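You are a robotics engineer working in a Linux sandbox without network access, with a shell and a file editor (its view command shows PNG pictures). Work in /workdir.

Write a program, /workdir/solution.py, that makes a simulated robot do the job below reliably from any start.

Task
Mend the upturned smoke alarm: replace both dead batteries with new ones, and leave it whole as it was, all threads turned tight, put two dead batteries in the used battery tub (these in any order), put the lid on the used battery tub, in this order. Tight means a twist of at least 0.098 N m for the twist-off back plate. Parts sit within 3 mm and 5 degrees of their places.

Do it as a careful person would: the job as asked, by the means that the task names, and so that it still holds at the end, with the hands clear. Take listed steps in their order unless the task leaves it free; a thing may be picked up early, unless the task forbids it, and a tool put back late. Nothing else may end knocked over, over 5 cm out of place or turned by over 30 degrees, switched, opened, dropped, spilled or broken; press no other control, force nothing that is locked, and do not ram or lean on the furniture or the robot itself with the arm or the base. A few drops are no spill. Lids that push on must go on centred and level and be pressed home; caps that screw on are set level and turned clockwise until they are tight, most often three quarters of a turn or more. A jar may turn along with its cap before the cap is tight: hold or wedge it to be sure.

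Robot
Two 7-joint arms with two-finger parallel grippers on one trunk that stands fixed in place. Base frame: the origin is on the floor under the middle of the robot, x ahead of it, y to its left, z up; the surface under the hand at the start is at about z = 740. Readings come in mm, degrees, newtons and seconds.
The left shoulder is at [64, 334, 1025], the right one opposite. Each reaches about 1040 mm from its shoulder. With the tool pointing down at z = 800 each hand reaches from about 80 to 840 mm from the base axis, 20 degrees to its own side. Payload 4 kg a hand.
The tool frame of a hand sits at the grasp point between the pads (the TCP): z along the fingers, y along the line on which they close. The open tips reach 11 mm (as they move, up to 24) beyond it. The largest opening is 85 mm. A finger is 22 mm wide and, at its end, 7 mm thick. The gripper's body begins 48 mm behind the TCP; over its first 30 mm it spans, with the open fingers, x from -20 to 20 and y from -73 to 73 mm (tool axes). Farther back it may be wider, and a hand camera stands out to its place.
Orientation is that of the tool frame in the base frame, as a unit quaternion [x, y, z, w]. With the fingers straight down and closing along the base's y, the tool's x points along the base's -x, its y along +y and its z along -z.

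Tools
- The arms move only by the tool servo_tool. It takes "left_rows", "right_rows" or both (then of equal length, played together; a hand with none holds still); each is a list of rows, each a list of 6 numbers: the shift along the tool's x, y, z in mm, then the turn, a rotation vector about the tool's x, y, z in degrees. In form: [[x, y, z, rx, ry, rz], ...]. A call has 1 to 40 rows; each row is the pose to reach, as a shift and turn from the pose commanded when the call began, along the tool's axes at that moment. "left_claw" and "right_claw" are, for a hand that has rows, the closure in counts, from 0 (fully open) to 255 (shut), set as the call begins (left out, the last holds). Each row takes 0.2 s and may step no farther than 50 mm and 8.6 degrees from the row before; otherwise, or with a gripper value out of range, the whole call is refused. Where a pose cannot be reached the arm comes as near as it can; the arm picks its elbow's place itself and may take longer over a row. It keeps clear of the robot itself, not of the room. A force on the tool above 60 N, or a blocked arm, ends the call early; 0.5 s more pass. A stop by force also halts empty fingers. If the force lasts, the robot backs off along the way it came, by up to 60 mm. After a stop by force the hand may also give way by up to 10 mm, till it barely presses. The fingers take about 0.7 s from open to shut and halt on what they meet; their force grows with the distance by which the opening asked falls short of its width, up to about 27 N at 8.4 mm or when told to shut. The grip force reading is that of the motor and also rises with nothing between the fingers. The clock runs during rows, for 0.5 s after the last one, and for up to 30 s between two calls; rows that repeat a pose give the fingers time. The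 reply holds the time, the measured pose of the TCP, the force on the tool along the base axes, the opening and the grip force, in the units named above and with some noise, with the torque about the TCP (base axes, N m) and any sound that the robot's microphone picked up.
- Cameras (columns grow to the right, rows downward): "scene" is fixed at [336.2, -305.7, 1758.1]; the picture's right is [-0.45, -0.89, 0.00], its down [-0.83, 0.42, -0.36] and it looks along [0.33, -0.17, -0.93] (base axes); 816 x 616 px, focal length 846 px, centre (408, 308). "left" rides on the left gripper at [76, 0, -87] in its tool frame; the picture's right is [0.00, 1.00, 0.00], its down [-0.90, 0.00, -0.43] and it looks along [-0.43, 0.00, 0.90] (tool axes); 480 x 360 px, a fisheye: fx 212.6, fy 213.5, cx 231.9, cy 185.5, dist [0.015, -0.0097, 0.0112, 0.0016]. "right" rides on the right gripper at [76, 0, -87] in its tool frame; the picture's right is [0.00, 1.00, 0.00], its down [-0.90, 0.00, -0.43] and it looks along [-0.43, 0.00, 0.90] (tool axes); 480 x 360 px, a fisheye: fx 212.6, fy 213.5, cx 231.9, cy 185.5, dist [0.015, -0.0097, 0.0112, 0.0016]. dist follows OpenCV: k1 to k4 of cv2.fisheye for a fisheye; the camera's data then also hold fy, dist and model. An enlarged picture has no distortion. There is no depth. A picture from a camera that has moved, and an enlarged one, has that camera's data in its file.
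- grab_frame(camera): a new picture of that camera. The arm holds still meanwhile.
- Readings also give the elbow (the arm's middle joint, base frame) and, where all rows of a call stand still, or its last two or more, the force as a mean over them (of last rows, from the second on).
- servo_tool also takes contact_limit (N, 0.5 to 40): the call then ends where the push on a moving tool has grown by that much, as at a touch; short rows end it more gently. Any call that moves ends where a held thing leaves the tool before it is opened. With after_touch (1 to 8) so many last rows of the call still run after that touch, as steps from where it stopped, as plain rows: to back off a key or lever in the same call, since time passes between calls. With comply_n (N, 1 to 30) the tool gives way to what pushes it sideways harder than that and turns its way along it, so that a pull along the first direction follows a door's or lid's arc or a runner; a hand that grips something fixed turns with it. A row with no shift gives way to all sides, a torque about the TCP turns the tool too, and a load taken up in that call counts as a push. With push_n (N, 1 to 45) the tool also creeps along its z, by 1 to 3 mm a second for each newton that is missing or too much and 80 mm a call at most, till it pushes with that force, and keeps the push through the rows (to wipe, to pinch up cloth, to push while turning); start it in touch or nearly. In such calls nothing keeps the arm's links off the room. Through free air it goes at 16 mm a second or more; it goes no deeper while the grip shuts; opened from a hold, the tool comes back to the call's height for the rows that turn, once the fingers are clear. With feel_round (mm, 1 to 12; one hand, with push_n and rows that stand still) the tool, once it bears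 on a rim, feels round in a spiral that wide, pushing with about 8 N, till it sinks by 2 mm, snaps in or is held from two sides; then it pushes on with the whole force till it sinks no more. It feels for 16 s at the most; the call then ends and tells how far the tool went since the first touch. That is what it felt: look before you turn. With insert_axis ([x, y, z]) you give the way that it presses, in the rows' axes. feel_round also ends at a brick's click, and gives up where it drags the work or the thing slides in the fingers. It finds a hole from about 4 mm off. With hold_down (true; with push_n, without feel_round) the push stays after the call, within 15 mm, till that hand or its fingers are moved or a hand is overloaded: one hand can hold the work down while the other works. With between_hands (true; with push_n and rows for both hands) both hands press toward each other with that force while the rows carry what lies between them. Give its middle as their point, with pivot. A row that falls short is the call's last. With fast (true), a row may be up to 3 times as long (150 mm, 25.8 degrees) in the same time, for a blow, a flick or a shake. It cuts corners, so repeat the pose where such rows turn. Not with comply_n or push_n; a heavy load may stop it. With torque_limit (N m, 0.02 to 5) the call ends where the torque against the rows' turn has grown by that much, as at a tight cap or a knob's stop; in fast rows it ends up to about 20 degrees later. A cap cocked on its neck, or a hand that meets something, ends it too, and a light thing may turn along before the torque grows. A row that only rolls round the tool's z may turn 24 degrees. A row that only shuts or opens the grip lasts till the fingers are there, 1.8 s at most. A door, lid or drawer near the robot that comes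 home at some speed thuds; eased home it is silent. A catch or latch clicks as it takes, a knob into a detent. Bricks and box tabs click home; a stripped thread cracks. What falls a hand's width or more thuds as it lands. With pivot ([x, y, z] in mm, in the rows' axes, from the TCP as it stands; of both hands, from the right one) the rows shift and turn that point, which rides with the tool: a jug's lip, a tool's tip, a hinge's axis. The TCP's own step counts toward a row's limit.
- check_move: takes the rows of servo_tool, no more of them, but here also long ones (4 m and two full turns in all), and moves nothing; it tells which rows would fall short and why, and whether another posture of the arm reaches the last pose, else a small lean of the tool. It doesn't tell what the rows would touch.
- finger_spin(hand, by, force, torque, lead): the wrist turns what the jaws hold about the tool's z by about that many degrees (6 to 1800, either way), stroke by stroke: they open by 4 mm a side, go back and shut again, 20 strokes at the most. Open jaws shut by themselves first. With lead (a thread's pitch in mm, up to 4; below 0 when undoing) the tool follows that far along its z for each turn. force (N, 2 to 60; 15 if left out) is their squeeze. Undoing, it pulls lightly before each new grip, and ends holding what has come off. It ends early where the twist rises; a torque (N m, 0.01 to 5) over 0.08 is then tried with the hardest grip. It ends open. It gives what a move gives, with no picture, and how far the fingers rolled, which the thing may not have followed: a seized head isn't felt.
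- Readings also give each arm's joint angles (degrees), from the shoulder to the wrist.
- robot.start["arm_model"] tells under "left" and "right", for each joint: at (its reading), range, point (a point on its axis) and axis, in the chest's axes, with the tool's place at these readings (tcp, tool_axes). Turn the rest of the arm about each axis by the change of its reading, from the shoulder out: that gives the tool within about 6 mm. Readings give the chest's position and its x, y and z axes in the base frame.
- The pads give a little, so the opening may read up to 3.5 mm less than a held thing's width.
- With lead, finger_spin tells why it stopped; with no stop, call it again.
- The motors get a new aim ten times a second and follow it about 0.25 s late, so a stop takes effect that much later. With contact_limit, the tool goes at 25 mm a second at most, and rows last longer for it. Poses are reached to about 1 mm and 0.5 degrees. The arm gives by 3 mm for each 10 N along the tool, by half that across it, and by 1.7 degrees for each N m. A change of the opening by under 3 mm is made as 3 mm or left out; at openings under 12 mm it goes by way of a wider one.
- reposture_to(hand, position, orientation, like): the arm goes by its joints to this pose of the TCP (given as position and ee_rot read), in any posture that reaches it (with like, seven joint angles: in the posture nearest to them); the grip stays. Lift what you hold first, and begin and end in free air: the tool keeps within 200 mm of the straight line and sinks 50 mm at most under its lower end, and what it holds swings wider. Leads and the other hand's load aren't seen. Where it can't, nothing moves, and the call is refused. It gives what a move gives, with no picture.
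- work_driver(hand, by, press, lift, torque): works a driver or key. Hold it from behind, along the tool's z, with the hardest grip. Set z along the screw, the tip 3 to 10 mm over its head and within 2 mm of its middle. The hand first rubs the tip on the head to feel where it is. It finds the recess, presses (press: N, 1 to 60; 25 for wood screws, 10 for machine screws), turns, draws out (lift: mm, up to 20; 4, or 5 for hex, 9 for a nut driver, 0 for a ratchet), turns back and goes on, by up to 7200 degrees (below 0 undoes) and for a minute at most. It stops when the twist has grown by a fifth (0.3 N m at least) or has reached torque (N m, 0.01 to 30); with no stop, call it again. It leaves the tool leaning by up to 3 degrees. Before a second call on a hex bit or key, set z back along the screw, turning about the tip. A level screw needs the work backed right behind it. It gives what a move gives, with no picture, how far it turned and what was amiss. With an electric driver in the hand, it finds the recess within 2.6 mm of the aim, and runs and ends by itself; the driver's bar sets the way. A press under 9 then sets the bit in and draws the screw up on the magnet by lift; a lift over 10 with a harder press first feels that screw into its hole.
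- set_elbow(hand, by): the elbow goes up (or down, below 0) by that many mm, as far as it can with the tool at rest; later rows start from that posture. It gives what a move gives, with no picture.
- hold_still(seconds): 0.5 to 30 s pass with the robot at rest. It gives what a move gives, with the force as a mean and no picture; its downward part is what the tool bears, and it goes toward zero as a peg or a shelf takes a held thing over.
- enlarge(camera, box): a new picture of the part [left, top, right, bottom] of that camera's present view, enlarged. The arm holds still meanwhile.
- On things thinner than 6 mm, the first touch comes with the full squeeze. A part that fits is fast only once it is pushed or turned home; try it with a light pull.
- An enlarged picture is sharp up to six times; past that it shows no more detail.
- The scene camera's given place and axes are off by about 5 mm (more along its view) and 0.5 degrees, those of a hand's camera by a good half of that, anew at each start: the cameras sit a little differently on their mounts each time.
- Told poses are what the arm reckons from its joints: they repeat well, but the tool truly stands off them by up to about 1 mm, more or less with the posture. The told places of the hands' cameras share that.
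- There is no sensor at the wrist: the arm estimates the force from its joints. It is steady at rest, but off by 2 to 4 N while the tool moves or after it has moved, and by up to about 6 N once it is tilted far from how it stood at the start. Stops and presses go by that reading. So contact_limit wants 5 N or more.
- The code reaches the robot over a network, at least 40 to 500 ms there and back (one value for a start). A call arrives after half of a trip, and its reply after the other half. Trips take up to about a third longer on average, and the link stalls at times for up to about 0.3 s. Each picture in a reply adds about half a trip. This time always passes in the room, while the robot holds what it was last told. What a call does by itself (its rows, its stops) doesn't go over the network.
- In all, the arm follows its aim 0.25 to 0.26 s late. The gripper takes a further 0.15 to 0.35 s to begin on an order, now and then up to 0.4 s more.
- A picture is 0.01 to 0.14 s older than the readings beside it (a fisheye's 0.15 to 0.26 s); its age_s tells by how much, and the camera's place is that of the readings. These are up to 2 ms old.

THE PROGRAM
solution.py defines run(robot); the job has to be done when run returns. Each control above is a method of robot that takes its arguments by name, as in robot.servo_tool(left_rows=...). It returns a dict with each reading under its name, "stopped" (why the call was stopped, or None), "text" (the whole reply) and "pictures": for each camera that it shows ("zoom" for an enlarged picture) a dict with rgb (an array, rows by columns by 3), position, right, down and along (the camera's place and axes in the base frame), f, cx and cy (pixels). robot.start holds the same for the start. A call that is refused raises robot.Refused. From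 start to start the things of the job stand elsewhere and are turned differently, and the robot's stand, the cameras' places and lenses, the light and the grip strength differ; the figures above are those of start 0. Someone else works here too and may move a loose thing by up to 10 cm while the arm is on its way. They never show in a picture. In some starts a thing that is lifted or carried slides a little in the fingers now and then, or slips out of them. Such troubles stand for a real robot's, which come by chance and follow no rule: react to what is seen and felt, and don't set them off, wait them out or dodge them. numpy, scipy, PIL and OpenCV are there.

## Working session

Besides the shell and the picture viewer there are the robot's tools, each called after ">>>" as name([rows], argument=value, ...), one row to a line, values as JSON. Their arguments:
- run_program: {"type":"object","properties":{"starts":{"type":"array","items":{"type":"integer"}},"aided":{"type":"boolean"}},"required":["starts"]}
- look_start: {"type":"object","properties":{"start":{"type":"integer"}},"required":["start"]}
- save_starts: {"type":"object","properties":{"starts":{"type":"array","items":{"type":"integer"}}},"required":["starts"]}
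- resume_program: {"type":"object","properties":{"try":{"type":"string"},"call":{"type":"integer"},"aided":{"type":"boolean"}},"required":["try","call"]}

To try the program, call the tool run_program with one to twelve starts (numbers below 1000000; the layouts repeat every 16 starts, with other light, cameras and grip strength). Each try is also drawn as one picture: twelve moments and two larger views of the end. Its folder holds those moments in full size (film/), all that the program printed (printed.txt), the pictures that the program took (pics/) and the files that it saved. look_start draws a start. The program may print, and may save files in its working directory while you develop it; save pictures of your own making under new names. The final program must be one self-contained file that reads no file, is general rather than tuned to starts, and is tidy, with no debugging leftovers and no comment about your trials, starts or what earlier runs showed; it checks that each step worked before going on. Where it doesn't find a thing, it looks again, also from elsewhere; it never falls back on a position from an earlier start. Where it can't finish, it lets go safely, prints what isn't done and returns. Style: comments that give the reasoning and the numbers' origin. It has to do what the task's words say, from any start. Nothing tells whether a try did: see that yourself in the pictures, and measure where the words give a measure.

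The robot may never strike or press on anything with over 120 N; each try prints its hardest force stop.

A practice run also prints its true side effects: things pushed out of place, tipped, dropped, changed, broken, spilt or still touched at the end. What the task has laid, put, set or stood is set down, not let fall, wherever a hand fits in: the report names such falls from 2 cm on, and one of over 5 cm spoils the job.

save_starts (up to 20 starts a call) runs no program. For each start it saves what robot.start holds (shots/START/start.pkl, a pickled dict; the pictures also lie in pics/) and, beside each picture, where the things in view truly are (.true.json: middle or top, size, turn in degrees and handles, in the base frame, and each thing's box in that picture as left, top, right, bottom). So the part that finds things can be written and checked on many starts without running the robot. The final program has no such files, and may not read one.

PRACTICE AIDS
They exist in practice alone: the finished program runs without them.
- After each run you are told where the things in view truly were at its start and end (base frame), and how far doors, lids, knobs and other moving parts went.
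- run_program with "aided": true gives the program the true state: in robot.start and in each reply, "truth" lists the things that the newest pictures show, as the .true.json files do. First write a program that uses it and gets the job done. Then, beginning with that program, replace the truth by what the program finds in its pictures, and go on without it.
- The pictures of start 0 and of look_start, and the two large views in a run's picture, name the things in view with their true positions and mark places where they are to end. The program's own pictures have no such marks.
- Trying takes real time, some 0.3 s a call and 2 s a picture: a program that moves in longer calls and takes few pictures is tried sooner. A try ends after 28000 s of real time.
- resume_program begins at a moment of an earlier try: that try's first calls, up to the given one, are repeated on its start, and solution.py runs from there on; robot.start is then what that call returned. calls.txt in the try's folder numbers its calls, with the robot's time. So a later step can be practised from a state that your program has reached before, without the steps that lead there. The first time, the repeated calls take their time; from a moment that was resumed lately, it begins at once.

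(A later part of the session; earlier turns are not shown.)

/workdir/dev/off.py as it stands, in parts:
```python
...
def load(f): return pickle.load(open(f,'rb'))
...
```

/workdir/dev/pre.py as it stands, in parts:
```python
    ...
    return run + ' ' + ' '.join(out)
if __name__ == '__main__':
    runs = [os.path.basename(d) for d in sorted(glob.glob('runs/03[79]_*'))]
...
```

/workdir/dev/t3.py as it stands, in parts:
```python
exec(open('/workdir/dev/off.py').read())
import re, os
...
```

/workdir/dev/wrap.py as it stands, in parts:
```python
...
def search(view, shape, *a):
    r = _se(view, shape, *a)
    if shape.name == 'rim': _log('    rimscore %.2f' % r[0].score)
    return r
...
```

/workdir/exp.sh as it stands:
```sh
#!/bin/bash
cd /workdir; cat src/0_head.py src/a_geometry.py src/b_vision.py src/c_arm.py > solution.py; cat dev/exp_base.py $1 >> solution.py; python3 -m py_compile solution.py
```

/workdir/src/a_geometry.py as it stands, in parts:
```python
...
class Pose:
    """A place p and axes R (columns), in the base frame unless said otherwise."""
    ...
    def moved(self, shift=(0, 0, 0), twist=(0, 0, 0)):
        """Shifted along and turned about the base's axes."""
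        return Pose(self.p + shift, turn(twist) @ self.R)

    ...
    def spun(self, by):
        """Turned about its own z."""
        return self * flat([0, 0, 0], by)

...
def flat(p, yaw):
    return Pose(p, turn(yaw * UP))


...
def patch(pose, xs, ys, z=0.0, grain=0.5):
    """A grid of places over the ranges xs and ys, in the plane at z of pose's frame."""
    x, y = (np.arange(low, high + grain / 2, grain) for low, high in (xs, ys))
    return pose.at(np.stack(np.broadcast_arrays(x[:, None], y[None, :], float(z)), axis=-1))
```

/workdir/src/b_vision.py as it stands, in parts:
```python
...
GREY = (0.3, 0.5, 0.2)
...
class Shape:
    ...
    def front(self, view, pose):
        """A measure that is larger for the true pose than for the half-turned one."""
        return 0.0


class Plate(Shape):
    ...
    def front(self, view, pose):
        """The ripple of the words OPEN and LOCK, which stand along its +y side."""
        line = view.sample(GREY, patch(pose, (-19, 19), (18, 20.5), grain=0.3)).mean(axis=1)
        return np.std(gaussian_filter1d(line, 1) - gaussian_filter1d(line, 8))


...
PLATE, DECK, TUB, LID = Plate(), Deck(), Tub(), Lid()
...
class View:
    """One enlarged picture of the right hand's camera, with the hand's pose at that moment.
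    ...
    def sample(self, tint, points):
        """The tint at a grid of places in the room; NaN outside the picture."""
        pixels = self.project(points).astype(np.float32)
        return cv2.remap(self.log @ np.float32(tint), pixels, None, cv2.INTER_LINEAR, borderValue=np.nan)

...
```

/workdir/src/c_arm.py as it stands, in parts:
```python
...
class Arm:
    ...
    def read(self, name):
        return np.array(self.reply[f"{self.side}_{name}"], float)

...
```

```bash
cd /workdir; for s in 140 141; do echo == $s; awk '/> turn_over/{p=1} p{print} /> lay_aside|> withdraw/{p=0}' runs/045_start$s/log.txt | cut -c1-190 | head -75; done
```

```text
== 140
> turn_over
      #65 t132 r [ 693.3 -261.2  849.5] y75.2 F [-0.1  0.  -2.3] Tz -0.14 op 54.0   
      #66 t135 r [ 520.2 -279.9  939.9] y89.8 F [-0.3 -0.1 -1.9] Tz -0.1 op 54.0   
      #67 t140 l [ 520.  -195.1  920.5] y89.8 F [-2.   2.7 -2.7] Tz 0.33 op 72.8 {'left_claw': 37}  
        joints [   9.6   68.4  -25.6   90.7 -100.4   61.4  163.9] elbow [ 445.9  270.9 1181.9]
      #68 t143 l [ 520.3 -244.8  920.2] y90.0 F [-1.3  3.3 -2.4] Tz 0.27 op 72.8 {'contact_limit': 10}  
        joints [  14.6   70.   -26.7   85.4 -103.1   58.1  162.5] elbow [ 443.  236. 1171.]
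      #69 t145 l [ 519.5 -244.4  919.9] y90.2 F [-0.7  3.8 -2.7] Tz 0.1 op 54.0 {'left_claw': 255}  
        joints [  14.6   69.9  -26.9   85.9 -103.8   58.   163.3] elbow [ 442.9  237.1 1172. ]
      #70 t146 r [ 520.4 -279.9  939.8] y89.8 F [ 1.1 -0.4 -1. ] Tz -0.13 op 54.0   
      #71 t148 r [ 520.4 -279.9  939.8] y89.8 F [ 0.8  0.2 -0.9] Tz -0.16 op 73.2 {'right_claw': 37}  
      #72 t149 r [ 520.4 -279.9  939.8] y89.8 F [ 0.8  0.3 -0.9] Tz -0.16 op 73.2   
      #73 t151 r [ 520.2 -279.5 1010.7] y90.2 F [ 0.  -0.1 -1.2] Tz -0.15 op 73.2   
      #74 t156 l [ 520.5 -244.7  920.6] y-113.2 F [-0.9  3.1 -2.7] Tz 0.21 op 54.0   
        joints [  8.4  74.  -38.9  85.7 -97.5  48.4   9. ] elbow [ 459.7  277.9 1145. ]
      #75 t157 l [ 520.3 -245.1  920.4] y-90.2 F [-1.2  2.3 -3.1] Tz 0.22 op 54.0   
        joints [  7.9  74.8 -40.2  85.2 -96.1  47.8 -14.5] elbow [ 462.   280.8 1139. ]
      #76 t162 r [ 520.2 -280.2  935.7] y90.2 F [0.6 0.4 0. ] Tz -0.09 op 73.2 {'contact_limit': 10}  
      #77 t164 r [ 520.5 -280.1  936.2] y90.2 F [0.9 1.2 0.2] Tz -0.03 op 54.0 {'right_claw': 255}  
      #78 t165 l [ 519.5 -244.8  920. ] y-90.2 F [-1.3  2.3 -3.1] Tz 0.17 op 54.0   
        joints [  7.9  74.8 -40.2  85.3 -96.   47.8 -14.5] elbow [ 462.   280.8 1139. ]
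      #79 t167 l [ 519.5 -244.8  920.1] y-90.2 F [-1.1  2.7 -3.1] Tz 0.18 op 73.2 {'left_claw': 37}  
        joints [  7.9  74.8 -40.2  85.3 -96.   47.8 -14.5] elbow [ 462.   280.8 1139. ]
      #80 t168 l [ 519.5 -244.8  920. ] y-90.2 F [-1.1  2.7 -3. ] Tz 0.18 op 73.2   
        joints [  7.9  74.8 -40.2  85.3 -96.   47.8 -14.5] elbow [ 462.   280.8 1139. ]
      #81 t170 l [ 520.  -194.9  919.9] y-90.2 F [-1.  2. -2.] Tz 0.35 op 73.2   
        joints [  2.4  73.3 -38.9  90.5 -93.4  50.7 -13.9] elbow [ 461.9  320.  1150. ]
      #82 t175 l [ 420.4    8.2 1002.8] y173.9 F [ 0.5  1.2 -2.4] Tz -0.01 op 0.0 {'left_claw': 255}  
        joints [ 13.8  18.2 -16.2 101.  -25.2  50.2  -8. ] elbow [ 187.   304.9 1425. ]
      #83 t178 l [ 375.7   99.7 1040.6] y129.9 F [-0.1 -1.2  0.3] Tz 0.14 op 0.0 {'left_claw': 255}  
        joints [ 21.4  13.2 -18.6  93.2   4.5  74.3   9.3] elbow [ 149.9  300.9 1434.9]
> lay_aside
> turn_over
      #99 t211 r [ 675.  -235.2  849.2] y-142.3 F [-0.5 -0.6 -1.6] Tz -0.06 op 54.0   
      #100 t216 r [ 519.9 -279.4  939.9] y90.2 F [-0.2  0.1 -0.3] Tz -0.09 op 54.0   
      #101 t220 l [ 520.4 -194.8  919.7] y90.0 F [-1.   2.9 -2.2] Tz 0.15 op 73.2 {'left_claw': 37}  
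        joints [-11.3 100.2 -82.   89.9 -27.8  12.6 128.8] elbow [464.9 421.9 955.9]
      #102 t224 l [ 519.7 -244.   919.7] y90.0 F [-1.   2.6 -2.8] Tz 0.26 op 73.2 {'contact_limit': 10}  
        joints [ -4.6 100.5 -83.4  85.  -31.2  11.2 131.6] elbow [473.1 374.  954.1]
      #103 t226 l [ 519.3 -244.1  919.6] y90.0 F [-1.3  2.9 -2.7] Tz 0.26 op 54.0 {'left_claw': 255}  
        joints [ -4.6 100.5 -83.3  84.9 -31.1  11.3 131.6] elbow [473.1 374.  954.1]
      #104 t227 r [ 520.  -279.6  939.9] y90.2 F [ 0.8 -0.2 -1.6] Tz -0.18 op 54.0   
      #105 t229 r [ 519.4 -279.   939.9] y90.2 F [-0.1  0.1 -1.2] Tz -0.13 op 72.8 {'right_claw': 37}  
      #106 t230 r [ 519.4 -279.   939.8] y90.2 F [ 0.   0.2 -1.1] Tz -0.12 op 72.8   
      #107 t232 r [ 520.  -280.3 1010. ] y89.7 F [ 0.6 -0.1 -1. ] Tz -0.09 op 72.8   
      #108 t236 l [ 519.3 -244.7  919.6] y-113.2 F [-0.5  1.4 -2. ] Tz 0.06 op 54.0   
        joints [ -0.8  86.2 -62.4  85.3 -79.6  27.8   8.2] elbow [ 479.2  345.1 1059.1]
      #109 t238 l [ 520.2 -244.1  919.6] y-89.9 F [-0.9  2.8 -2.3] Tz 0.31 op 54.0   
        joints [ -0.2  84.9 -60.2  85.3 -81.6  29.9 -14.6] elbow [ 479.1  339.9 1068.1]
      #110 t242 r [ 520.1 -279.9  935.8] y90.2 F [ 0.9 -0.1 -0.3] Tz -0.12 op 72.8 {'contact_limit': 10}  
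      #111 t244 r [ 520.7 -279.3  936.4] y90.1 F [ 3.1 -2.3 -0.9] Tz -0.14 op 54.0 {'right_claw': 255}  
      #112 t246 l [ 519.7 -244.2  919.4] y-90.0 F [-2.7  4.2 -2.4] Tz 0.17 op 54.0   
        joints [ -0.2  84.9 -60.2  85.3 -81.5  30.  -14.7] elbow [ 479.1  339.9 1068.1]
      #113 t247 l [ 520.4 -244.9  919.8] y-89.9 F [-0.3  3.1 -3.5] Tz 0.17 op 73.2 {'left_claw': 37}  
        joints [ -0.1  84.9 -60.1  85.1 -81.4  30.1 -14.9] elbow [ 479.   339.1 1068.1]
      #114 t248 l [ 520.3 -244.9  919.6] y-89.9 F [-0.5  3.1 -3.5] Tz 0.2 op 73.2   
        joints [ -0.1  84.9 -60.1  85.1 -81.4  30.1 -14.9] elbow [ 479.   339.1 1068.1]
      #115 t250 l [ 519.6 -194.7  919.9] y-89.9 F [-1.1  2.2 -2.7] Tz 0.2 op 73.2   
        joints [ -6.1  83.4 -58.6  90.5 -79.4  32.4 -15.2] elbow [ 474.   382.9 1079. ]
      #116 t255 l [ 421.3    8.9 1003.5] y173.5 F [-0.5  0.7 -1.7] Tz 0.11 op 0.0 {'left_claw': 255}  
        joints [  3.   20.2 -30.6 100.4 -18.2  48.4 -13.7] elbow [ 201.9  329.1 1420.9]
      #117 t258 l [ 376.7  100.1 1040.6] y130.1 F [ 0.5 -1.6  0.8] Tz 0.04 op 0.0 {'left_claw': 255}  
        joints [ 10.6  15.1 -32.6  92.7   8.3  74.9   5.4] elbow [ 165.1  317.2 1432.1]
> lay_aside
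> turn_over
      #144 t316 r [ 570.2 -278.5  849.8] y113.7 F [-1.5 -0.3 -0.9] Tz -0.09 op 57.6   
      #145 t318 r [ 519.9 -279.4  940.3] y90.2 F [ 0.9  0.4 -1.4] Tz -0.16 op 57.6   
      #146 t323 l [ 520.7 -195.3  922.4] y90.1 F [-2.2  2.6 -1.1] Tz 0.41 op 82.0 {'left_claw': 10}  
        joints [-11.4 103.8 -87.4  89.8   1.5  11.3 102.3] elbow [460.  421.9 930.1]
      #147 t327 l [ 520.3 -245.6  923.2] y90.3 F [-0.9  3.1 -2.5] Tz 0.14 op 82.0 {'contact_limit': 10}  
        joints [ -4.5 104.  -89.1  84.7   1.8   9.7 101.9] elbow [468. 374. 929.]
      #148 t329 l [ 519.8 -245.5  923.4] y89.8 F [-3.1  4.5 -2.4] Tz 0.11 op 57.6 {'left_claw': 255}  
        joints [ -4.5 104.2 -89.2  84.7   2.1   9.9 102.2] elbow [466.9 373.9 928.1]
      #149 t330 r [ 520.8 -279.8  940.5] y90.2 F [ 3.4 -1.1  0.8] Tz -0.11 op 57.6   
      #150 t332 r [ 519.4 -279.3  940.6] y90.2 F [0.3 0.2 0.1] Tz -0.1 op 81.6 {'right_claw': 10}  
== 141
> turn_over
      #65 t119 r [ 511.5 -420.   850.5] y180.0 F [-0.1  0.7 -1.1] Tz 0.04 op 53.8   
      #66 t122 r [ 519.5 -280.4  939.8] y90.0 F [ 0.  -0.8 -0.4] Tz -0.07 op 53.8   
      #67 t127 l [ 519.6 -195.   920. ] y90.0 F [ 3.8 -1.5 -1.8] Tz -0.5 op 73.3 {'left_claw': 37}  
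        joints [ -9.2  90.4 -68.8  90.1 -65.8  22.9 158.1] elbow [ 474.   405.9 1028.1]
      #68 t130 l [ 519.  -245.2  919.6] y90.0 F [ 4.8 -1.8 -4.4] Tz -0.66 op 73.3 {'contact_limit': 10}  
        joints [ -2.9  92.  -71.1  84.9 -66.9  20.4 158.7] elbow [ 479.9  360.9 1015.8]
      #69 t132 l [ 518.6 -245.   919.5] y89.8 F [ 4.5 -1.2 -3.4] Tz -0.57 op 53.8 {'left_claw': 255}  
        joints [ -2.9  92.  -71.   84.9 -66.9  20.5 158.7] elbow [ 479.9  360.9 1015.8]
      #70 t133 r [ 519.4 -280.3  939.8] y90.0 F [-0.5  0.4 -0.9] Tz -0.1 op 53.8   
      #71 t134 r [ 519.4 -280.3  939.8] y90.0 F [-0.6  0.7 -0.4] Tz -0.1 op 73.3 {'right_claw': 37}  
      #72 t135 r [ 519.4 -280.4  939.8] y90.0 F [-0.6  0.7 -0.5] Tz -0.1 op 73.3   
      #73 t136 r [ 519.3 -279.9 1009.8] y90.0 F [-0.3 -0.3 -1. ] Tz -0.02 op 73.3   
      #74 t141 l [ 519.1 -244.8  919.2] y-113.2 F [ 2.8 -1.8 -3. ] Tz -0.37 op 53.8   
        joints [  1.3  82.5 -55.8  85.2 -85.5  34.3   9.4] elbow [ 476.8  328.1 1085.1]
      #75 t142 l [ 519.8 -244.6  919.3] y-90.2 F [ 2.1 -1.7 -2.8] Tz -0.41 op 53.8   
        joints [  1.8  81.8 -54.4  84.8 -85.5  35.6 -14.9] elbow [ 476.   325.2 1090.2]
      #76 t146 r [ 520.2 -280.5  935.2] y90.0 F [ 0.  -0.5  0.9] Tz -0.05 op 73.3 {'contact_limit': 10}  
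      #77 t148 r [ 520.1 -280.5  935.6] y90.0 F [ 0.3 -0.5  1.2] Tz -0.07 op 53.8 {'right_claw': 255}  
      #78 t149 l [ 519.8 -244.6  919.2] y-90.2 F [ 2.2 -1.5 -3.4] Tz -0.43 op 53.8   
        joints [  1.8  81.8 -54.4  84.9 -85.5  35.6 -14.8] elbow [ 476.   325.2 1090.2]
      #79 t151 l [ 519.8 -244.6  919.3] y-90.2 F [ 2.5 -1.5 -3.2] Tz -0.48 op 73.3 {'left_claw': 37}  
        joints [  1.8  81.8 -54.4  84.9 -85.5  35.6 -14.8] elbow [ 476.   325.2 1090.2]
      #80 t152 l [ 519.8 -244.6  919.2] y-90.2 F [ 2.4 -1.4 -3.3] Tz -0.46 op 73.3   
        joints [  1.8  81.8 -54.4  84.9 -85.5  35.6 -14.8] elbow [ 476.   325.2 1090.2]
      #81 t153 l [ 519.7 -195.   919.7] y-90.2 F [ 2.8 -1.9 -3.4] Tz -0.33 op 73.3   
        joints [ -3.9  80.3 -53.   90.  -83.3  38.  -14.9] elbow [ 472.1  366.1 1100.9]
      #82 t158 l [ 420.9    8.7 1002.5] y173.5 F [-0.3 -2.  -1.8] Tz 0.06 op 0.0 {'left_claw': 255}  
        joints [  4.7  20.  -28.  100.4 -20.   49.1 -12. ] elbow [ 201.  324. 1421.]
      #83 t161 l [ 376.4  100.1 1039.8] y129.8 F [-0.1 -1.2 -1. ] Tz -0.03 op 0.0 {'left_claw': 255}  
        joints [ 12.4  14.6 -29.9  93.    7.3  74.5   6.6] elbow [ 162.1  313.8 1432.9]
> lay_aside
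> turn_over
      #108 t206 r [ 510.5 -419.9  849.3] y179.7 F [ 0.1  0.4 -0.4] Tz 0.01 op 53.8   
      #109 t208 r [ 514.5 -354.6  891.2] y138.3 F [-1.  -1.  -0.2] Tz 0.0 op 5.9  (right hand): the held thing left the tool; the comma heard: thud
<  turn_over TROUBLE it slipped out of the fingers
> withdraw
> turn_over
      #118 t232 r [ 710.7 -233.9  850.1] y81.5 F [-0.3  0.2  0. ] Tz -0.11 op 57.7   
      #119 t234 r [ 519.6 -280.   939.6] y89.8 F [ 0.2 -0.7 -0.2] Tz 0.07 op 57.7   
      #120 t239 l [ 520.1 -195.6  923.2] y90.0 F [ 2.4 -0.4 -3.6] Tz -0.35 op 81.5 {'left_claw': 10}  
        joints [-11.4 103.1 -86.5  89.8  -3.5  11.4 107. ] elbow [461.1 422.  935.8]
      #121 t242 l [ 520.5 -245.5  923.3] y89.8 F [ 3.3 -0.4 -3.6] Tz -0.44 op 81.5 {'contact_limit': 10}  
        joints [ -4.5 103.4 -88.3  84.6  -3.1   9.9 106.6] elbow [468.9 374.  933.9]
      #122 t244 l [ 519.7 -245.4  923.4] y89.8 F [ 1.2  0.7 -3.5] Tz -0.43 op 57.7 {'left_claw': 255}  
        joints [ -4.5 103.4 -88.3  84.7  -3.1   9.9 106.6] elbow [469.  373.9 933.1]
      #123 t245 r [ 520.4 -280.2  939.7] y89.8 F [ 1.7 -2.1  0.1] Tz -0.04 op 57.7   
      #124 t246 r [ 519.5 -279.6  939.7] y89.8 F [ 0.3 -0.9  0.1] Tz -0.15 op 81.5 {'right_claw': 10}  
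      #125 t247 r [ 519.5 -279.6  939.6] y89.8 F [ 0.3 -0.9  0.1] Tz -0.15 op 81.5   
      #126 t249 r [ 519.7 -280.  1009.6] y89.8 F [-0.1  1.2  0.6] Tz -0.02 op 81.5   
      #127 t253 l [ 519.4 -245.4  924. ] y-113.1 F [ 2.5 -0.5 -4.1] Tz -0.51 op 57.7   
        joints [ -2.7  90.7 -70.   85.4 -71.1  21.1   4.8] elbow [ 479.9  358.9 1024.9]
      #128 t255 l [ 519.9 -244.9  923.9] y-90.0 F [ 3.3 -2.  -3.4] Tz -0.53 op 57.7   
        joints [ -1.8  87.9 -66.   85.2 -75.3  24.7 -17.4] elbow [ 479.9  352.  1046. ]
      #129 t259 r [ 519.9 -280.3  935.9] y89.8 F [ 0.  -0.2  2.3] Tz 0.01 op 81.5 {'contact_limit': 10}  
      #130 t260 r [ 520.  -280.2  936.3] y90.2 F [ 0.5 -0.8  2.6] Tz 0.04 op 58.1 {'right_claw': 255}  
      #131 t262 l [ 519.6 -244.9  923.5] y-89.9 F [ 2.5 -1.6 -3.2] Tz -0.4 op 57.7   
        joints [ -1.7  87.8 -65.9  85.2 -75.3  24.7 -17.6] elbow [ 480.1  352.1 1046.9]
      #132 t263 l [ 519.7 -245.   923.7] y-90.0 F [ 3.7 -1.3 -2.9] Tz -0.48 op 81.5 {'left_claw': 10}  
        joints [ -1.7  88.  -65.9  85.1 -75.2  25.  -17.6] elbow [ 480.2  352.  1045.1]
      #133 t264 l [ 519.6 -245.   923.7] y-90.0 F [ 3.6 -1.4 -2.7] Tz -0.47 op 81.5   
        joints [ -1.7  88.  -65.9  85.1 -75.2  25.  -17.6] elbow [ 480.2  352.  1045.1]
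      #134 t266 l [ 519.3 -195.3  923.5] y-90.0 F [ 2.9 -1.7 -2.7] Tz -0.33 op 81.5   
        joints [ -7.9  86.6 -64.1  90.4 -73.5  27.2 -18.1] elbow [ 475.   395.9 1055.1]
      #135 t270 l [ 420.3    8.9 1004.4] y173.4 F [ 2.2 -0.9 -1.5] Tz -0.16 op 0.0 {'left_claw': 255}  
        joints [  0.2  20.9 -34.5 100.2 -16.1  48.3 -15.5] elbow [ 207.1  336.  1418.9]
      #136 t273 l [ 375.8   99.4 1039.9] y130.3 F [-0.5 -0.8 -2. ] Tz -0.13 op 0.0 {'left_claw': 255}  
        joints [  7.7  15.5 -36.5  92.9   9.3  74.7   4.1] elbow [ 169.1  321.9 1431.3]
> lay_aside
> turn_over
      #161 t324 r [ 529.8 -349.   849.9] y149.9 F [-0.9 -0.7 -0.1] Tz -0.11 op 57.7   
      #162 t327 r [ 520.  -280.2  940.1] y90.1 F [-0.1  0.3  0. ] Tz -0.06 op 57.7   
      #163 t331 l [ 521.  -195.6  924.1] y90.1 F [ 3.5 -1.9 -2.5] Tz -0.52 op 82.3 {'left_claw': 10}  
        joints [-11.4 104.4 -88.5  90.    8.   11.1  96.4] elbow [459.  422.  925.9]
      #164 t334 l [ 520.2 -245.6  923.6] y89.9 F [ 3.8 -1.3 -4.2] Tz -0.51 op 82.3 {'contact_limit': 10}  
```

View /workdir/runs/045_start140/film.png

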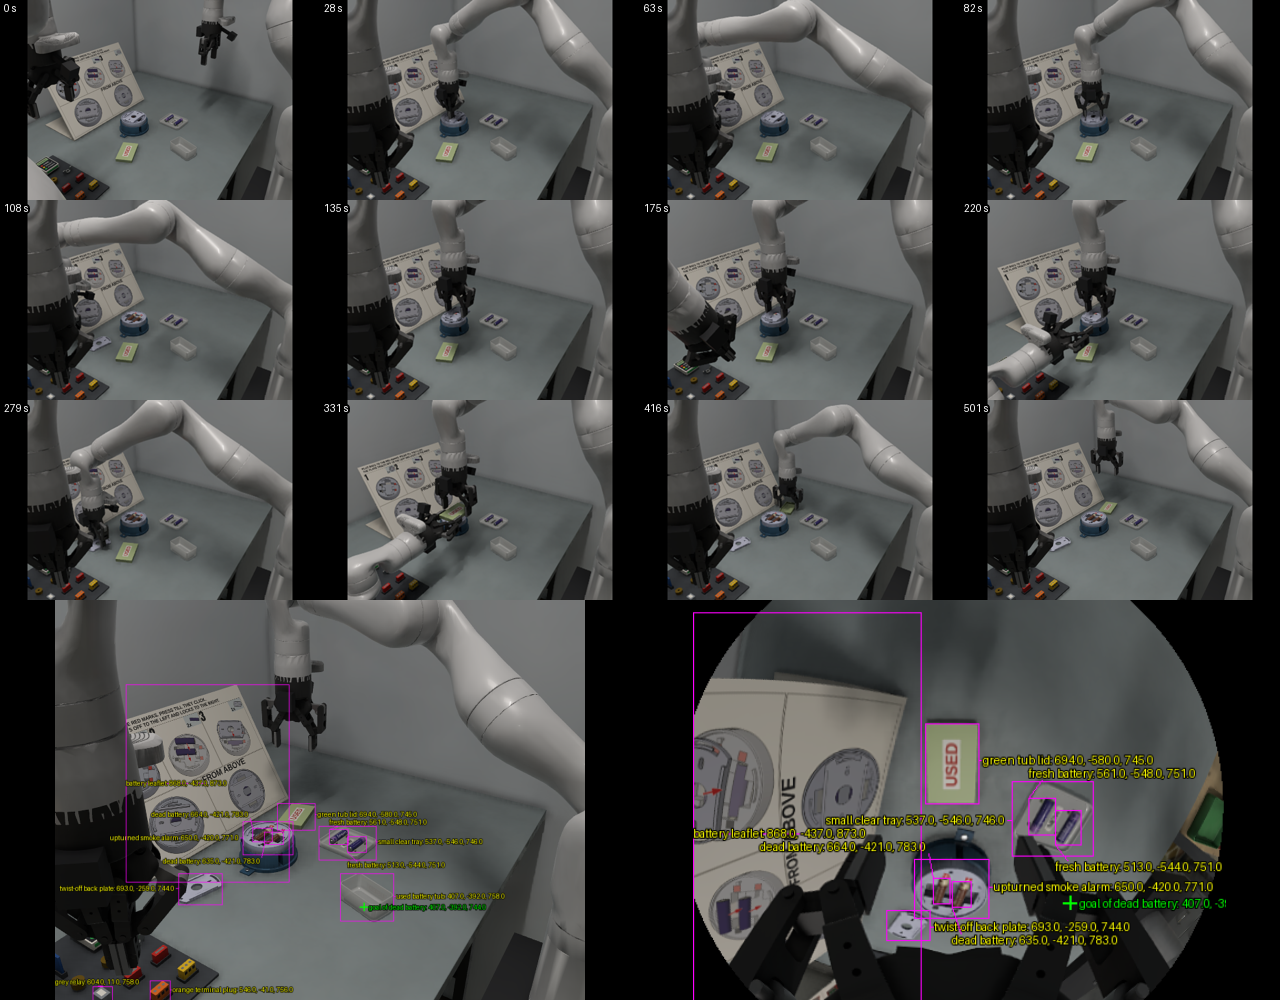

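```bash
cd /workdir; grep -n -A22 "#83 t178" runs/045_start140/log.txt | cut -c1-200; echo; grep -n -B32 "#108 t206" runs/045_start141/log.txt | cut -c1-200; cat > /tmp/views.py <<'E'
import sys,pickle,cv2,numpy as np
out=sys.argv[1]; ims=[]
for a in sys.argv[2:]:
    d,ids=a.split(':'); V=pickle.load(open(f'/workdir/runs/{d}/views.pkl','rb'))
    for i in map(int,ids.split(',')):
        im=cv2.imdecode(V[i]['rgb'],1); h,w=im.shape[:2]; s=500/max(h,w); im=cv2.resize(im,(int(w*s),int(h*s)),interpolation=cv2.INTER_AREA)
        c=np.zeros((500,500,3),np.uint8); c[:im.shape[0],:im.shape[1]]=im; cv2.putText(c,f'{d[-4:]}:{i}',(5,20),0,0.7,(0,255,255),2); ims.append(c)
while len(ims)%3: ims.append(np.zeros((500,500,3),np.uint8))
cv2.imwrite(out,np.vstack([np.hstack(ims[i:i+3]) for i in range(0,len(ims),3)]))
E
python3 /tmp/views.py /tmp/m1.png 045_start141:19,20,22,23 045_start140:22,23,24,26,27
```

```text
159:      #83 t178 l [ 375.7   99.7 1040.6] y129.9 F [-0.1 -1.2  0.3] Tz 0.14 op 0.0 {'left_claw': 255}  
160-        joints [ 21.4  13.2 -18.6  93.2   4.5  74.3   9.3] elbow [ 149.9  300.9 1434.9]
161-> lay_aside
162-> free_spot [ 650.9 -420.   795.9] y-90.4 l[0. 0.] []
163-      #84 t181 r [ 717.  -173.5  850.2] y75.0 F [-0.8  0.1 -1.9] Tz -0.15 op 54.0   
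164-      #85 view 21
165-<  free_spot [ 693.6 -260.6  739.9] y75.0 l[0. 0.]
166-> carry [ 693.6 -260.6  769.9] y-105.0 l[0. 0.]
167-      #86 t183 r [ 717.  -173.3  830. ] y75.0 F [-0.6  1.1 -0.8] Tz -0.19 op 54.0   
168-      #87 t184 r [ 693.4 -260.9  830. ] y74.7 F [-0.6 -1.2 -0.4] Tz -0.17 op 18.9  (right hand): the held thing left the tool; the comma 
169-<  carry TROUBLE it slipped out of the fingers
170-<  lay_aside TROUBLE it slipped out of the fingers
171-> withdraw
172-      #88 t186 r [ 693.6 -260.8  850.4] y74.7 F [ 1.1 -0.5 -0.4] Tz -0.21 op 0.0   
173-> fetch back plate
174-> locate back plate 63.00
175-> inspect back plate [ 693.5 -260.6  759.9] y-105.3 l[0. 0.] 
176-      #89 t188 r [ 716.6 -173.7  849.9] y74.7 F [ 0.5  0.7 -0.8] Tz -0.18 op 44.9 {'right_claw': 120}  
177-      #90 view 22
178-    pick back plate score 0.83
179-      #91 t194 r [ 603.9 -290.4  850. ] y-141.8 F [ 0.6  0.  -0.1] Tz -0.12 op 44.9 {'right_claw': 120}  
180-      #92 view 23
181-    pick back plate score 0.79

188-    fit back plate 1 [ 510.7 -419.8  751.7] y179.7 l[0. 0.] q0.48 
189-      #98 t186 r [ 510.8 -419.8  849.6] y179.5 F [-1.6  0.3  1.4] Tz 0.18 op 62.8 {'right_claw': 66}  
190-      #99 view 23
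191-    fit back plate 2 [ 511.1 -419.9  748.6] y179.7 l[-0. -0.] q0.88 
192-    fit back plate 1 [ 511.1 -419.9  748.6] y179.7 l[-0. -0.] q0.87 
193-    fit back plate 1 [ 511.1 -419.9  748.6] y179.7 l[-0. -0.] q0.88 
194-    agree back plate 0.88
195-<  locate [ 511.1 -419.9  748.6] y179.7 l[-0. -0.]
196-> fetch back plate
197-> locate back plate 63.00
198-> inspect back plate [ 511.1 -419.9  748.6] y179.7 l[-0. -0.] 
199-      #100 t190 r [ 420.9 -419.4  849.4] y179.5 F [-0.3  1.1  0.5] Tz -0.09 op 44.9 {'right_claw': 120}  
200-      #101 view 24
201-    pick back plate score 0.80
202-<  inspect ( [ 511.1 -419.9  744.8] y177.8 l[0. 0.])
203-    fit back plate 1 [ 511.3 -419.5  744.8] y179.7 l[0. 0.] q0.60 
204-      #102 t193 r [ 511.2 -419.4  849.8] y179.5 F [-0.7  0.  -0.6] Tz -0.05 op 62.8 {'right_claw': 66}  
205-      #103 view 25
206-    fit back plate 2 [ 511.  -419.6  748.5] y-0.3 l[0.5 0. ] q0.88 
207-    fit back plate 1 [ 511.  -419.5  748.5] y-0.3 l[0.5 0. ] q0.87 
208-    fit back plate 1 [ 510.9 -419.7  748.5] y-0.3 l[0.5 0. ] q0.88 
209-    agree back plate 0.88
210-<  locate [ 511.  -419.6  748.5] y-0.3 l[0.5 0. ]
211-> grip back plate [ 511.  -419.6  748.5] y-0.3 l[0.5 0. ] None
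212-      #104 t196 r [ 511.1 -419.4  849.8] y179.5 F [-0.7 -0.1 -0.6] Tz -0.05 op 62.8 {'right_claw': 66}  
213-      #105 t200 r [ 511.6 -420.   783.8] y179.7 F [0.2 1.1 1.2] Tz 0.13 op 62.8 {'contact_limit': 10}  
214-> feel [ 511.  -419.6  765.6] y179.7 l[0. 0.] 2.00
215-      #106 t202 r [ 510.4 -420.   765.3] y179.7 F [0.1 0.8 0.9] Tz -0.1 op 62.8 {'contact_limit': 6}  
216-<  feel -0.32
217-      #107 t204 r [ 510.5 -420.   765.6] y179.7 F [0.1 0.7 0.9] Tz -0.1 op 53.8 {'right_claw': 255}  
218-   held [ -0.4   0.  -17.1] y180.0 l[ 0.  -0.2] 
219-> turn_over
220:      #108 t206 r [ 510.5 -419.9  849.3] y179.7 F [ 0.1  0.4 -0.4] Tz 0.01 op 53.8   
```

View /tmp/m1.png

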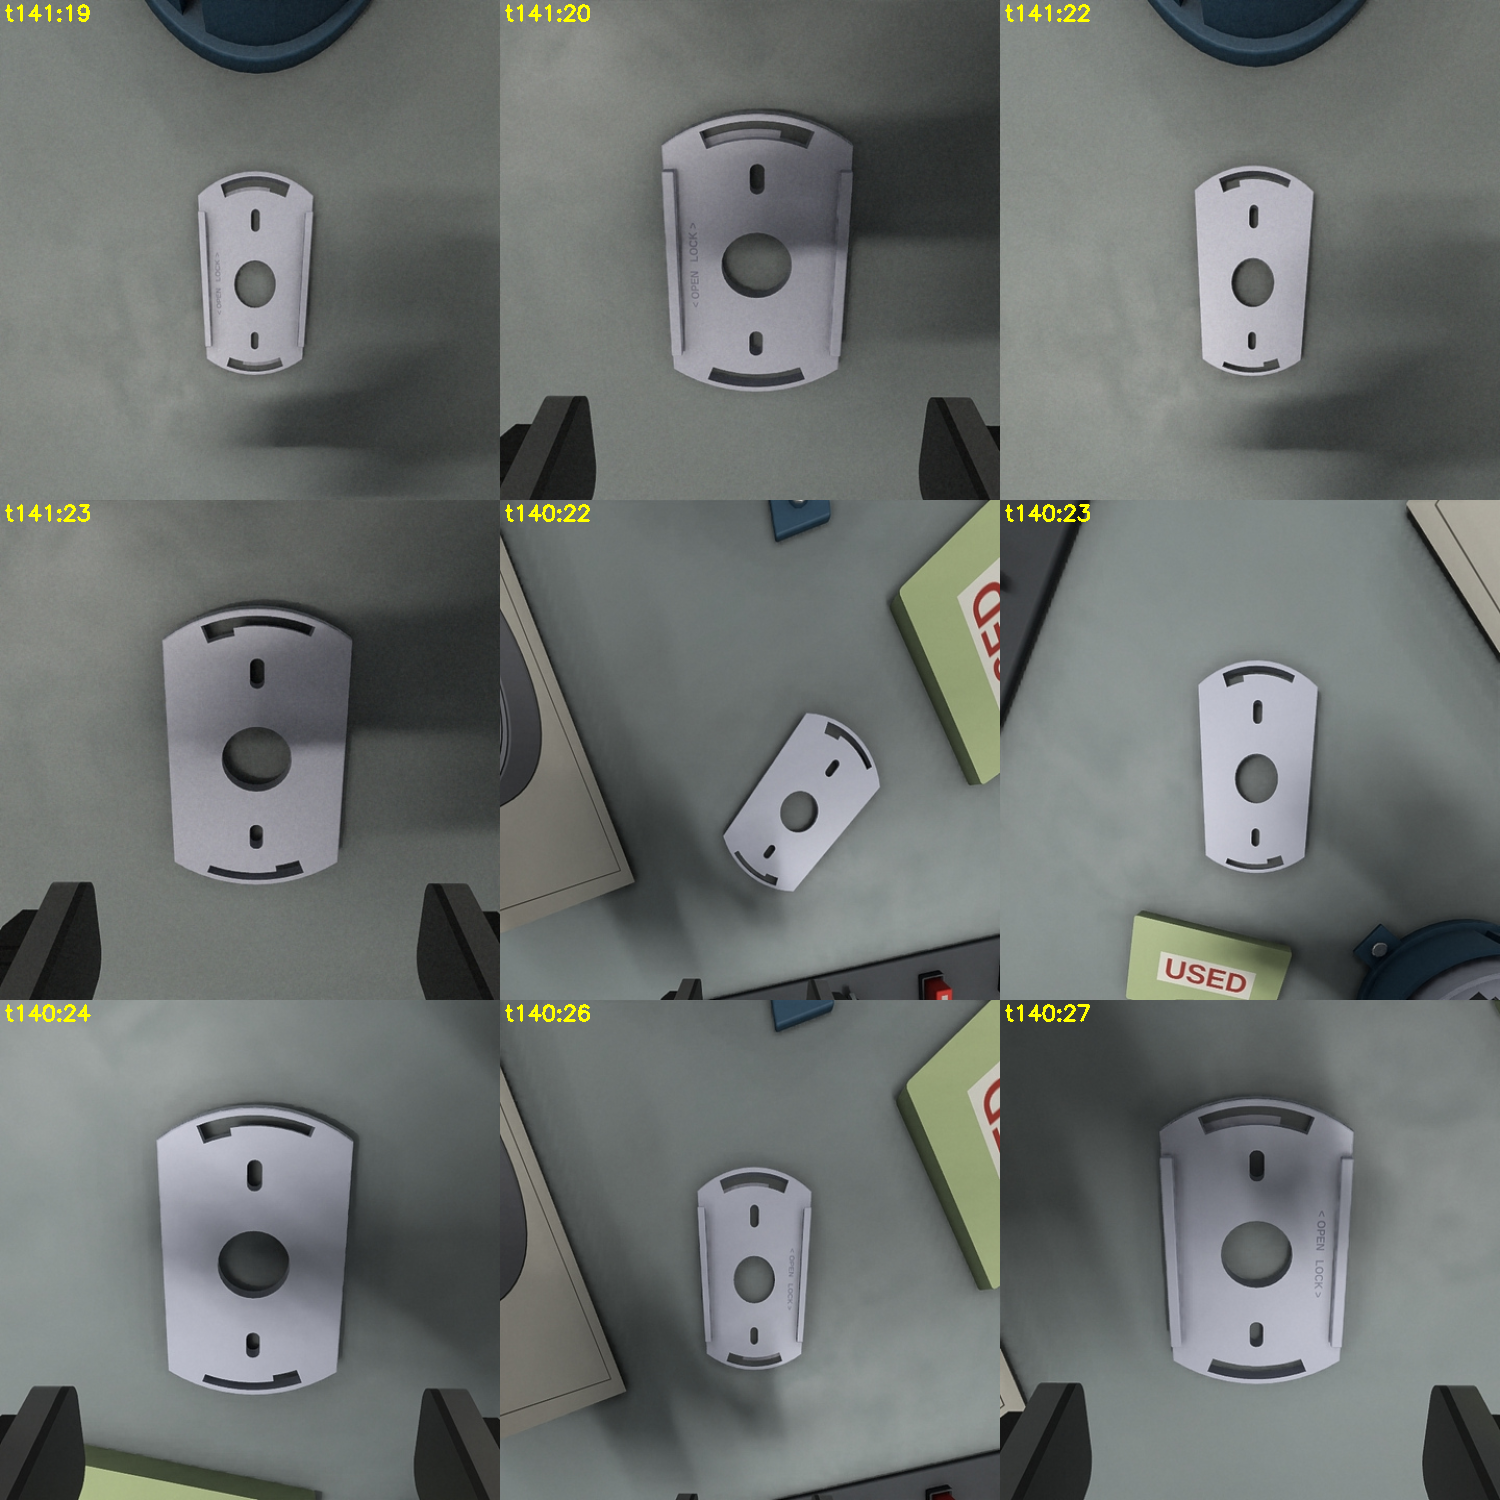

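```bash
cd /workdir; cat > dev/face.py <<'E'
import sys,re,glob,pickle,cv2,numpy as np
src=''.join(open(f'/workdir/src/{n}.py').read() for n in ('0_head','a_geometry','b_vision'))
exec(src)
def nums(s): return [float(x) for x in re.findall(r'-?\d+\.?\d*',s)]
def cases(pattern,name):
    for d in sorted(glob.glob(pattern)):
        try: L=open(d+'/log.txt').read().splitlines(); V=None
        except OSError: continue
        cur=None; last=None
        for l in L:
            if l.startswith('> locate'): cur=name in l
            m=re.search(r'view (\d+)$',l)
            if m: last=int(m.group(1))
            if cur and l.startswith('<  locate [') :
                n=nums(l[9:]); V=V or pickle.load(open(d+'/views.pkl','rb')); v=V[last]
                pic=dict(v,rgb=cv2.imdecode(v['rgb'],1)[:,:,::-1])
                view=View(pic,Pose(v['tcp'],v['R']),v['mount'],v['cast'])
                yield d.split('/')[-1],last,view,flat(n[:3],n[3]).moved(twist=[n[4],n[5],0])
def rib(view,pose):
    out=[]
    for s in (0,180):
        line=view.sample(GREY,patch(pose.spun(s),(-25,25),(21.5,25.0),grain=0.25)).mean(axis=0)
        out.append(np.ptp(line))
    return out
if __name__=='__main__':
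    R=[]
    for pat in sys.argv[1:]:
        for d,i,view,pose in cases('/workdir/runs/'+pat,'back plate'):
            a,b=sorted([PLATE.front(view,pose),PLATE.front(view,pose.spun(180))])[::-1]
            R.append((a/b,a,b,*rib(view,pose),d,i,round(pose.p[2]),round(pose.tilt)))
    R.sort()
    print(len(R))
    for r in R[:40]+R[-3:]: print('%.1f %.4f %.4f rib %.3f %.3f'%r[:5],*r[5:])
E
python3 dev/face.py '03[4-9]_*' '04[0-9]_*' 2>&1 | tail -50
```

```text
235
1.0 0.0250 0.0249 rib 0.622 0.187 039_start109 41 745 0
1.0 0.0220 0.0218 rib 0.637 0.153 037_start89 41 745 0
1.0 0.0217 0.0215 rib 0.575 0.154 036_start81 51 745 0
1.0 0.0225 0.0221 rib 0.654 0.209 042_start127 41 745 0
1.0 0.0254 0.0249 rib 0.668 0.224 040_start111 41 745 0
1.0 0.0257 0.0252 rib 0.652 0.190 042_start122 41 745 0
1.0 0.0238 0.0232 rib 0.658 0.167 037_start88 41 744 0
1.0 0.0259 0.0253 rib 0.637 0.167 039_start100 41 745 0
1.0 0.0208 0.0202 rib 0.628 0.181 036_start79 41 744 0
1.0 0.0246 0.0239 rib 0.643 0.189 037_start90 41 745 0
1.0 0.0233 0.0225 rib 0.620 0.162 042_start129 41 745 1
1.0 0.0207 0.0199 rib 0.612 0.150 037_start87 41 744 0
1.0 0.0247 0.0236 rib 0.616 0.162 040_start112 41 745 0
1.0 0.0284 0.0272 rib 0.694 0.187 045_start141 20 745 0
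1.0 0.0256 0.0245 rib 0.614 0.167 040_start117 41 744 0
1.0 0.0217 0.0207 rib 0.548 0.154 036_start75 51 744 0
1.1 0.0224 0.0212 rib 0.589 0.151 036_start81 41 745 0
1.1 0.0261 0.0246 rib 0.607 0.184 040_start118 45 745 0
1.1 0.0250 0.0233 rib 0.649 0.161 042_start132 41 745 0
1.1 0.0222 0.0204 rib 0.570 0.147 036_start75 41 744 0
1.1 0.0284 0.0262 rib 0.678 0.201 039_start103 45 746 0
1.1 0.0279 0.0255 rib 0.699 0.195 042_start123 41 745 0
1.1 0.0342 0.0312 rib 0.458 0.186 040_start116 20 799 0
1.1 0.0266 0.0239 rib 0.643 0.172 039_start104 41 745 0
1.1 0.0215 0.0192 rib 0.618 0.186 036_start79 51 744 0
1.1 0.0246 0.0218 rib 0.651 0.173 040_start116 45 745 0
1.1 0.0258 0.0228 rib 0.643 0.181 042_start125 41 746 0
1.1 0.0329 0.0290 rib 0.485 0.168 042_start129 43 798 1
1.1 0.0283 0.0249 rib 0.698 0.197 039_start106 41 745 0
1.1 0.0240 0.0210 rib 0.623 0.162 039_start101 41 745 0
1.2 0.0255 0.0221 rib 0.597 0.173 037_start93 41 745 0
1.2 0.0312 0.0270 rib 0.718 0.200 040_start103 41 745 0
1.2 0.0302 0.0256 rib 0.694 0.188 040_start113 41 745 0
1.2 0.0229 0.0194 rib 0.615 0.162 040_start119 41 745 0
1.2 0.0272 0.0227 rib 0.661 0.187 039_start105 41 745 0
1.2 0.0250 0.0207 rib 0.640 0.163 042_start128 41 745 0
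1.2 0.0273 0.0227 rib 0.669 0.191 039_start102 41 746 0
1.2 0.0251 0.0203 rib 0.576 0.157 036_start80 41 745 0
1.2 0.0299 0.0241 rib 0.685 0.179 040_start120 41 744 0
1.3 0.0233 0.0181 rib 0.600 0.165 037_start91 41 745 0
6.5 0.0295 0.0045 rib 0.290 0.478 045_start140 20 745 0
6.8 0.0290 0.0043 rib 0.289 0.489 042_start124 41 745 0
8.4 0.0249 0.0030 rib 0.323 0.299 039_start98 41 745 0
```

```bash
cd /workdir; cat > dev/face2.py <<'E'
import sys; sys.path.insert(0,'/workdir/dev')
from face import *
def lines(view,pose):
    return [view.sample(GREY,patch(pose.spun(s),(-25,25),(14,30),grain=0.25)).mean(axis=0) for s in (0,180)]
R=[]
for pat in sys.argv[1:]:
    for d,i,view,pose in cases('/workdir/runs/'+pat,'back plate'):
        R.append((d,i,round(pose.p[2]),round(pose.tilt),np.array(lines(view,pose))))
pickle.dump(R,open('/tmp/ribs.pkl','wb'))
E
python3 dev/face2.py '03[0-9]_*' '04[0-9]_*'; python3 - <<'E'
import pickle,numpy as np,cv2
R=pickle.load(open('/tmp/ribs.pkl','rb')); y=np.arange(14,30.1,0.25)
im=np.full((700,1300,3),255,np.uint8)
for d,i,z,t,L in R:
    down=(d,i) in (('045_start141',23),('045_start141',25),('045_start140',24))
    for l in L:
        if np.isnan(l).any(): continue
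        P=np.c_[(y-14)*80,350-(l-l[:8].mean())*300].astype(np.int32)
        if not down: cv2.polylines(im,[P],False,(200,200,200) if t<5 else (255,0,0),1)
for d,i,z,t,L in R:
    if (d,i) in (('045_start141',23),('045_start141',25),('045_start140',24)):
        for l in L: cv2.polylines(im,[np.c_[(y-14)*80,350-(l-l[:8].mean())*300].astype(np.int32)],False,(0,0,255),2)
for v in range(14,31): cv2.putText(im,str(v),((v-14)*80,690),0,0.5,(0,0,0),1)
cv2.imwrite('/tmp/m1.png',im)
k=(y>=21)&(y<=25)
S=sorted((max(np.ptp(L[:,k],axis=1)),min(np.ptp(L[:,k],axis=1)),d,i,z,t) for d,i,z,t,L in R)
print(len(S))
for s in S[:16]: print('%.3f %.3f'%s[:2],*s[2:])
E
```

```text
266
0.022 0.017 045_start141 25 748 0
0.023 0.022 045_start141 23 749 0
0.031 0.018 045_start140 24 748 0
0.235 0.219 030_start75 50 796 1
0.256 0.206 030_start75 48 795 1
0.299 0.297 036_start79 56 795 0
0.300 0.299 037_start91 15 795 0
0.300 0.299 037_start91 46 795 0
0.300 0.256 036_start75 56 795 0
0.303 0.266 042_start126 15 796 0
0.304 0.295 039_start99 15 795 0
0.304 0.281 036_start81 15 796 1
0.304 0.302 037_start89 46 795 0
0.306 0.301 030_start77 15 796 0
0.306 0.262 030_start75 15 795 1
0.307 0.305 038_start95 15 796 0
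```

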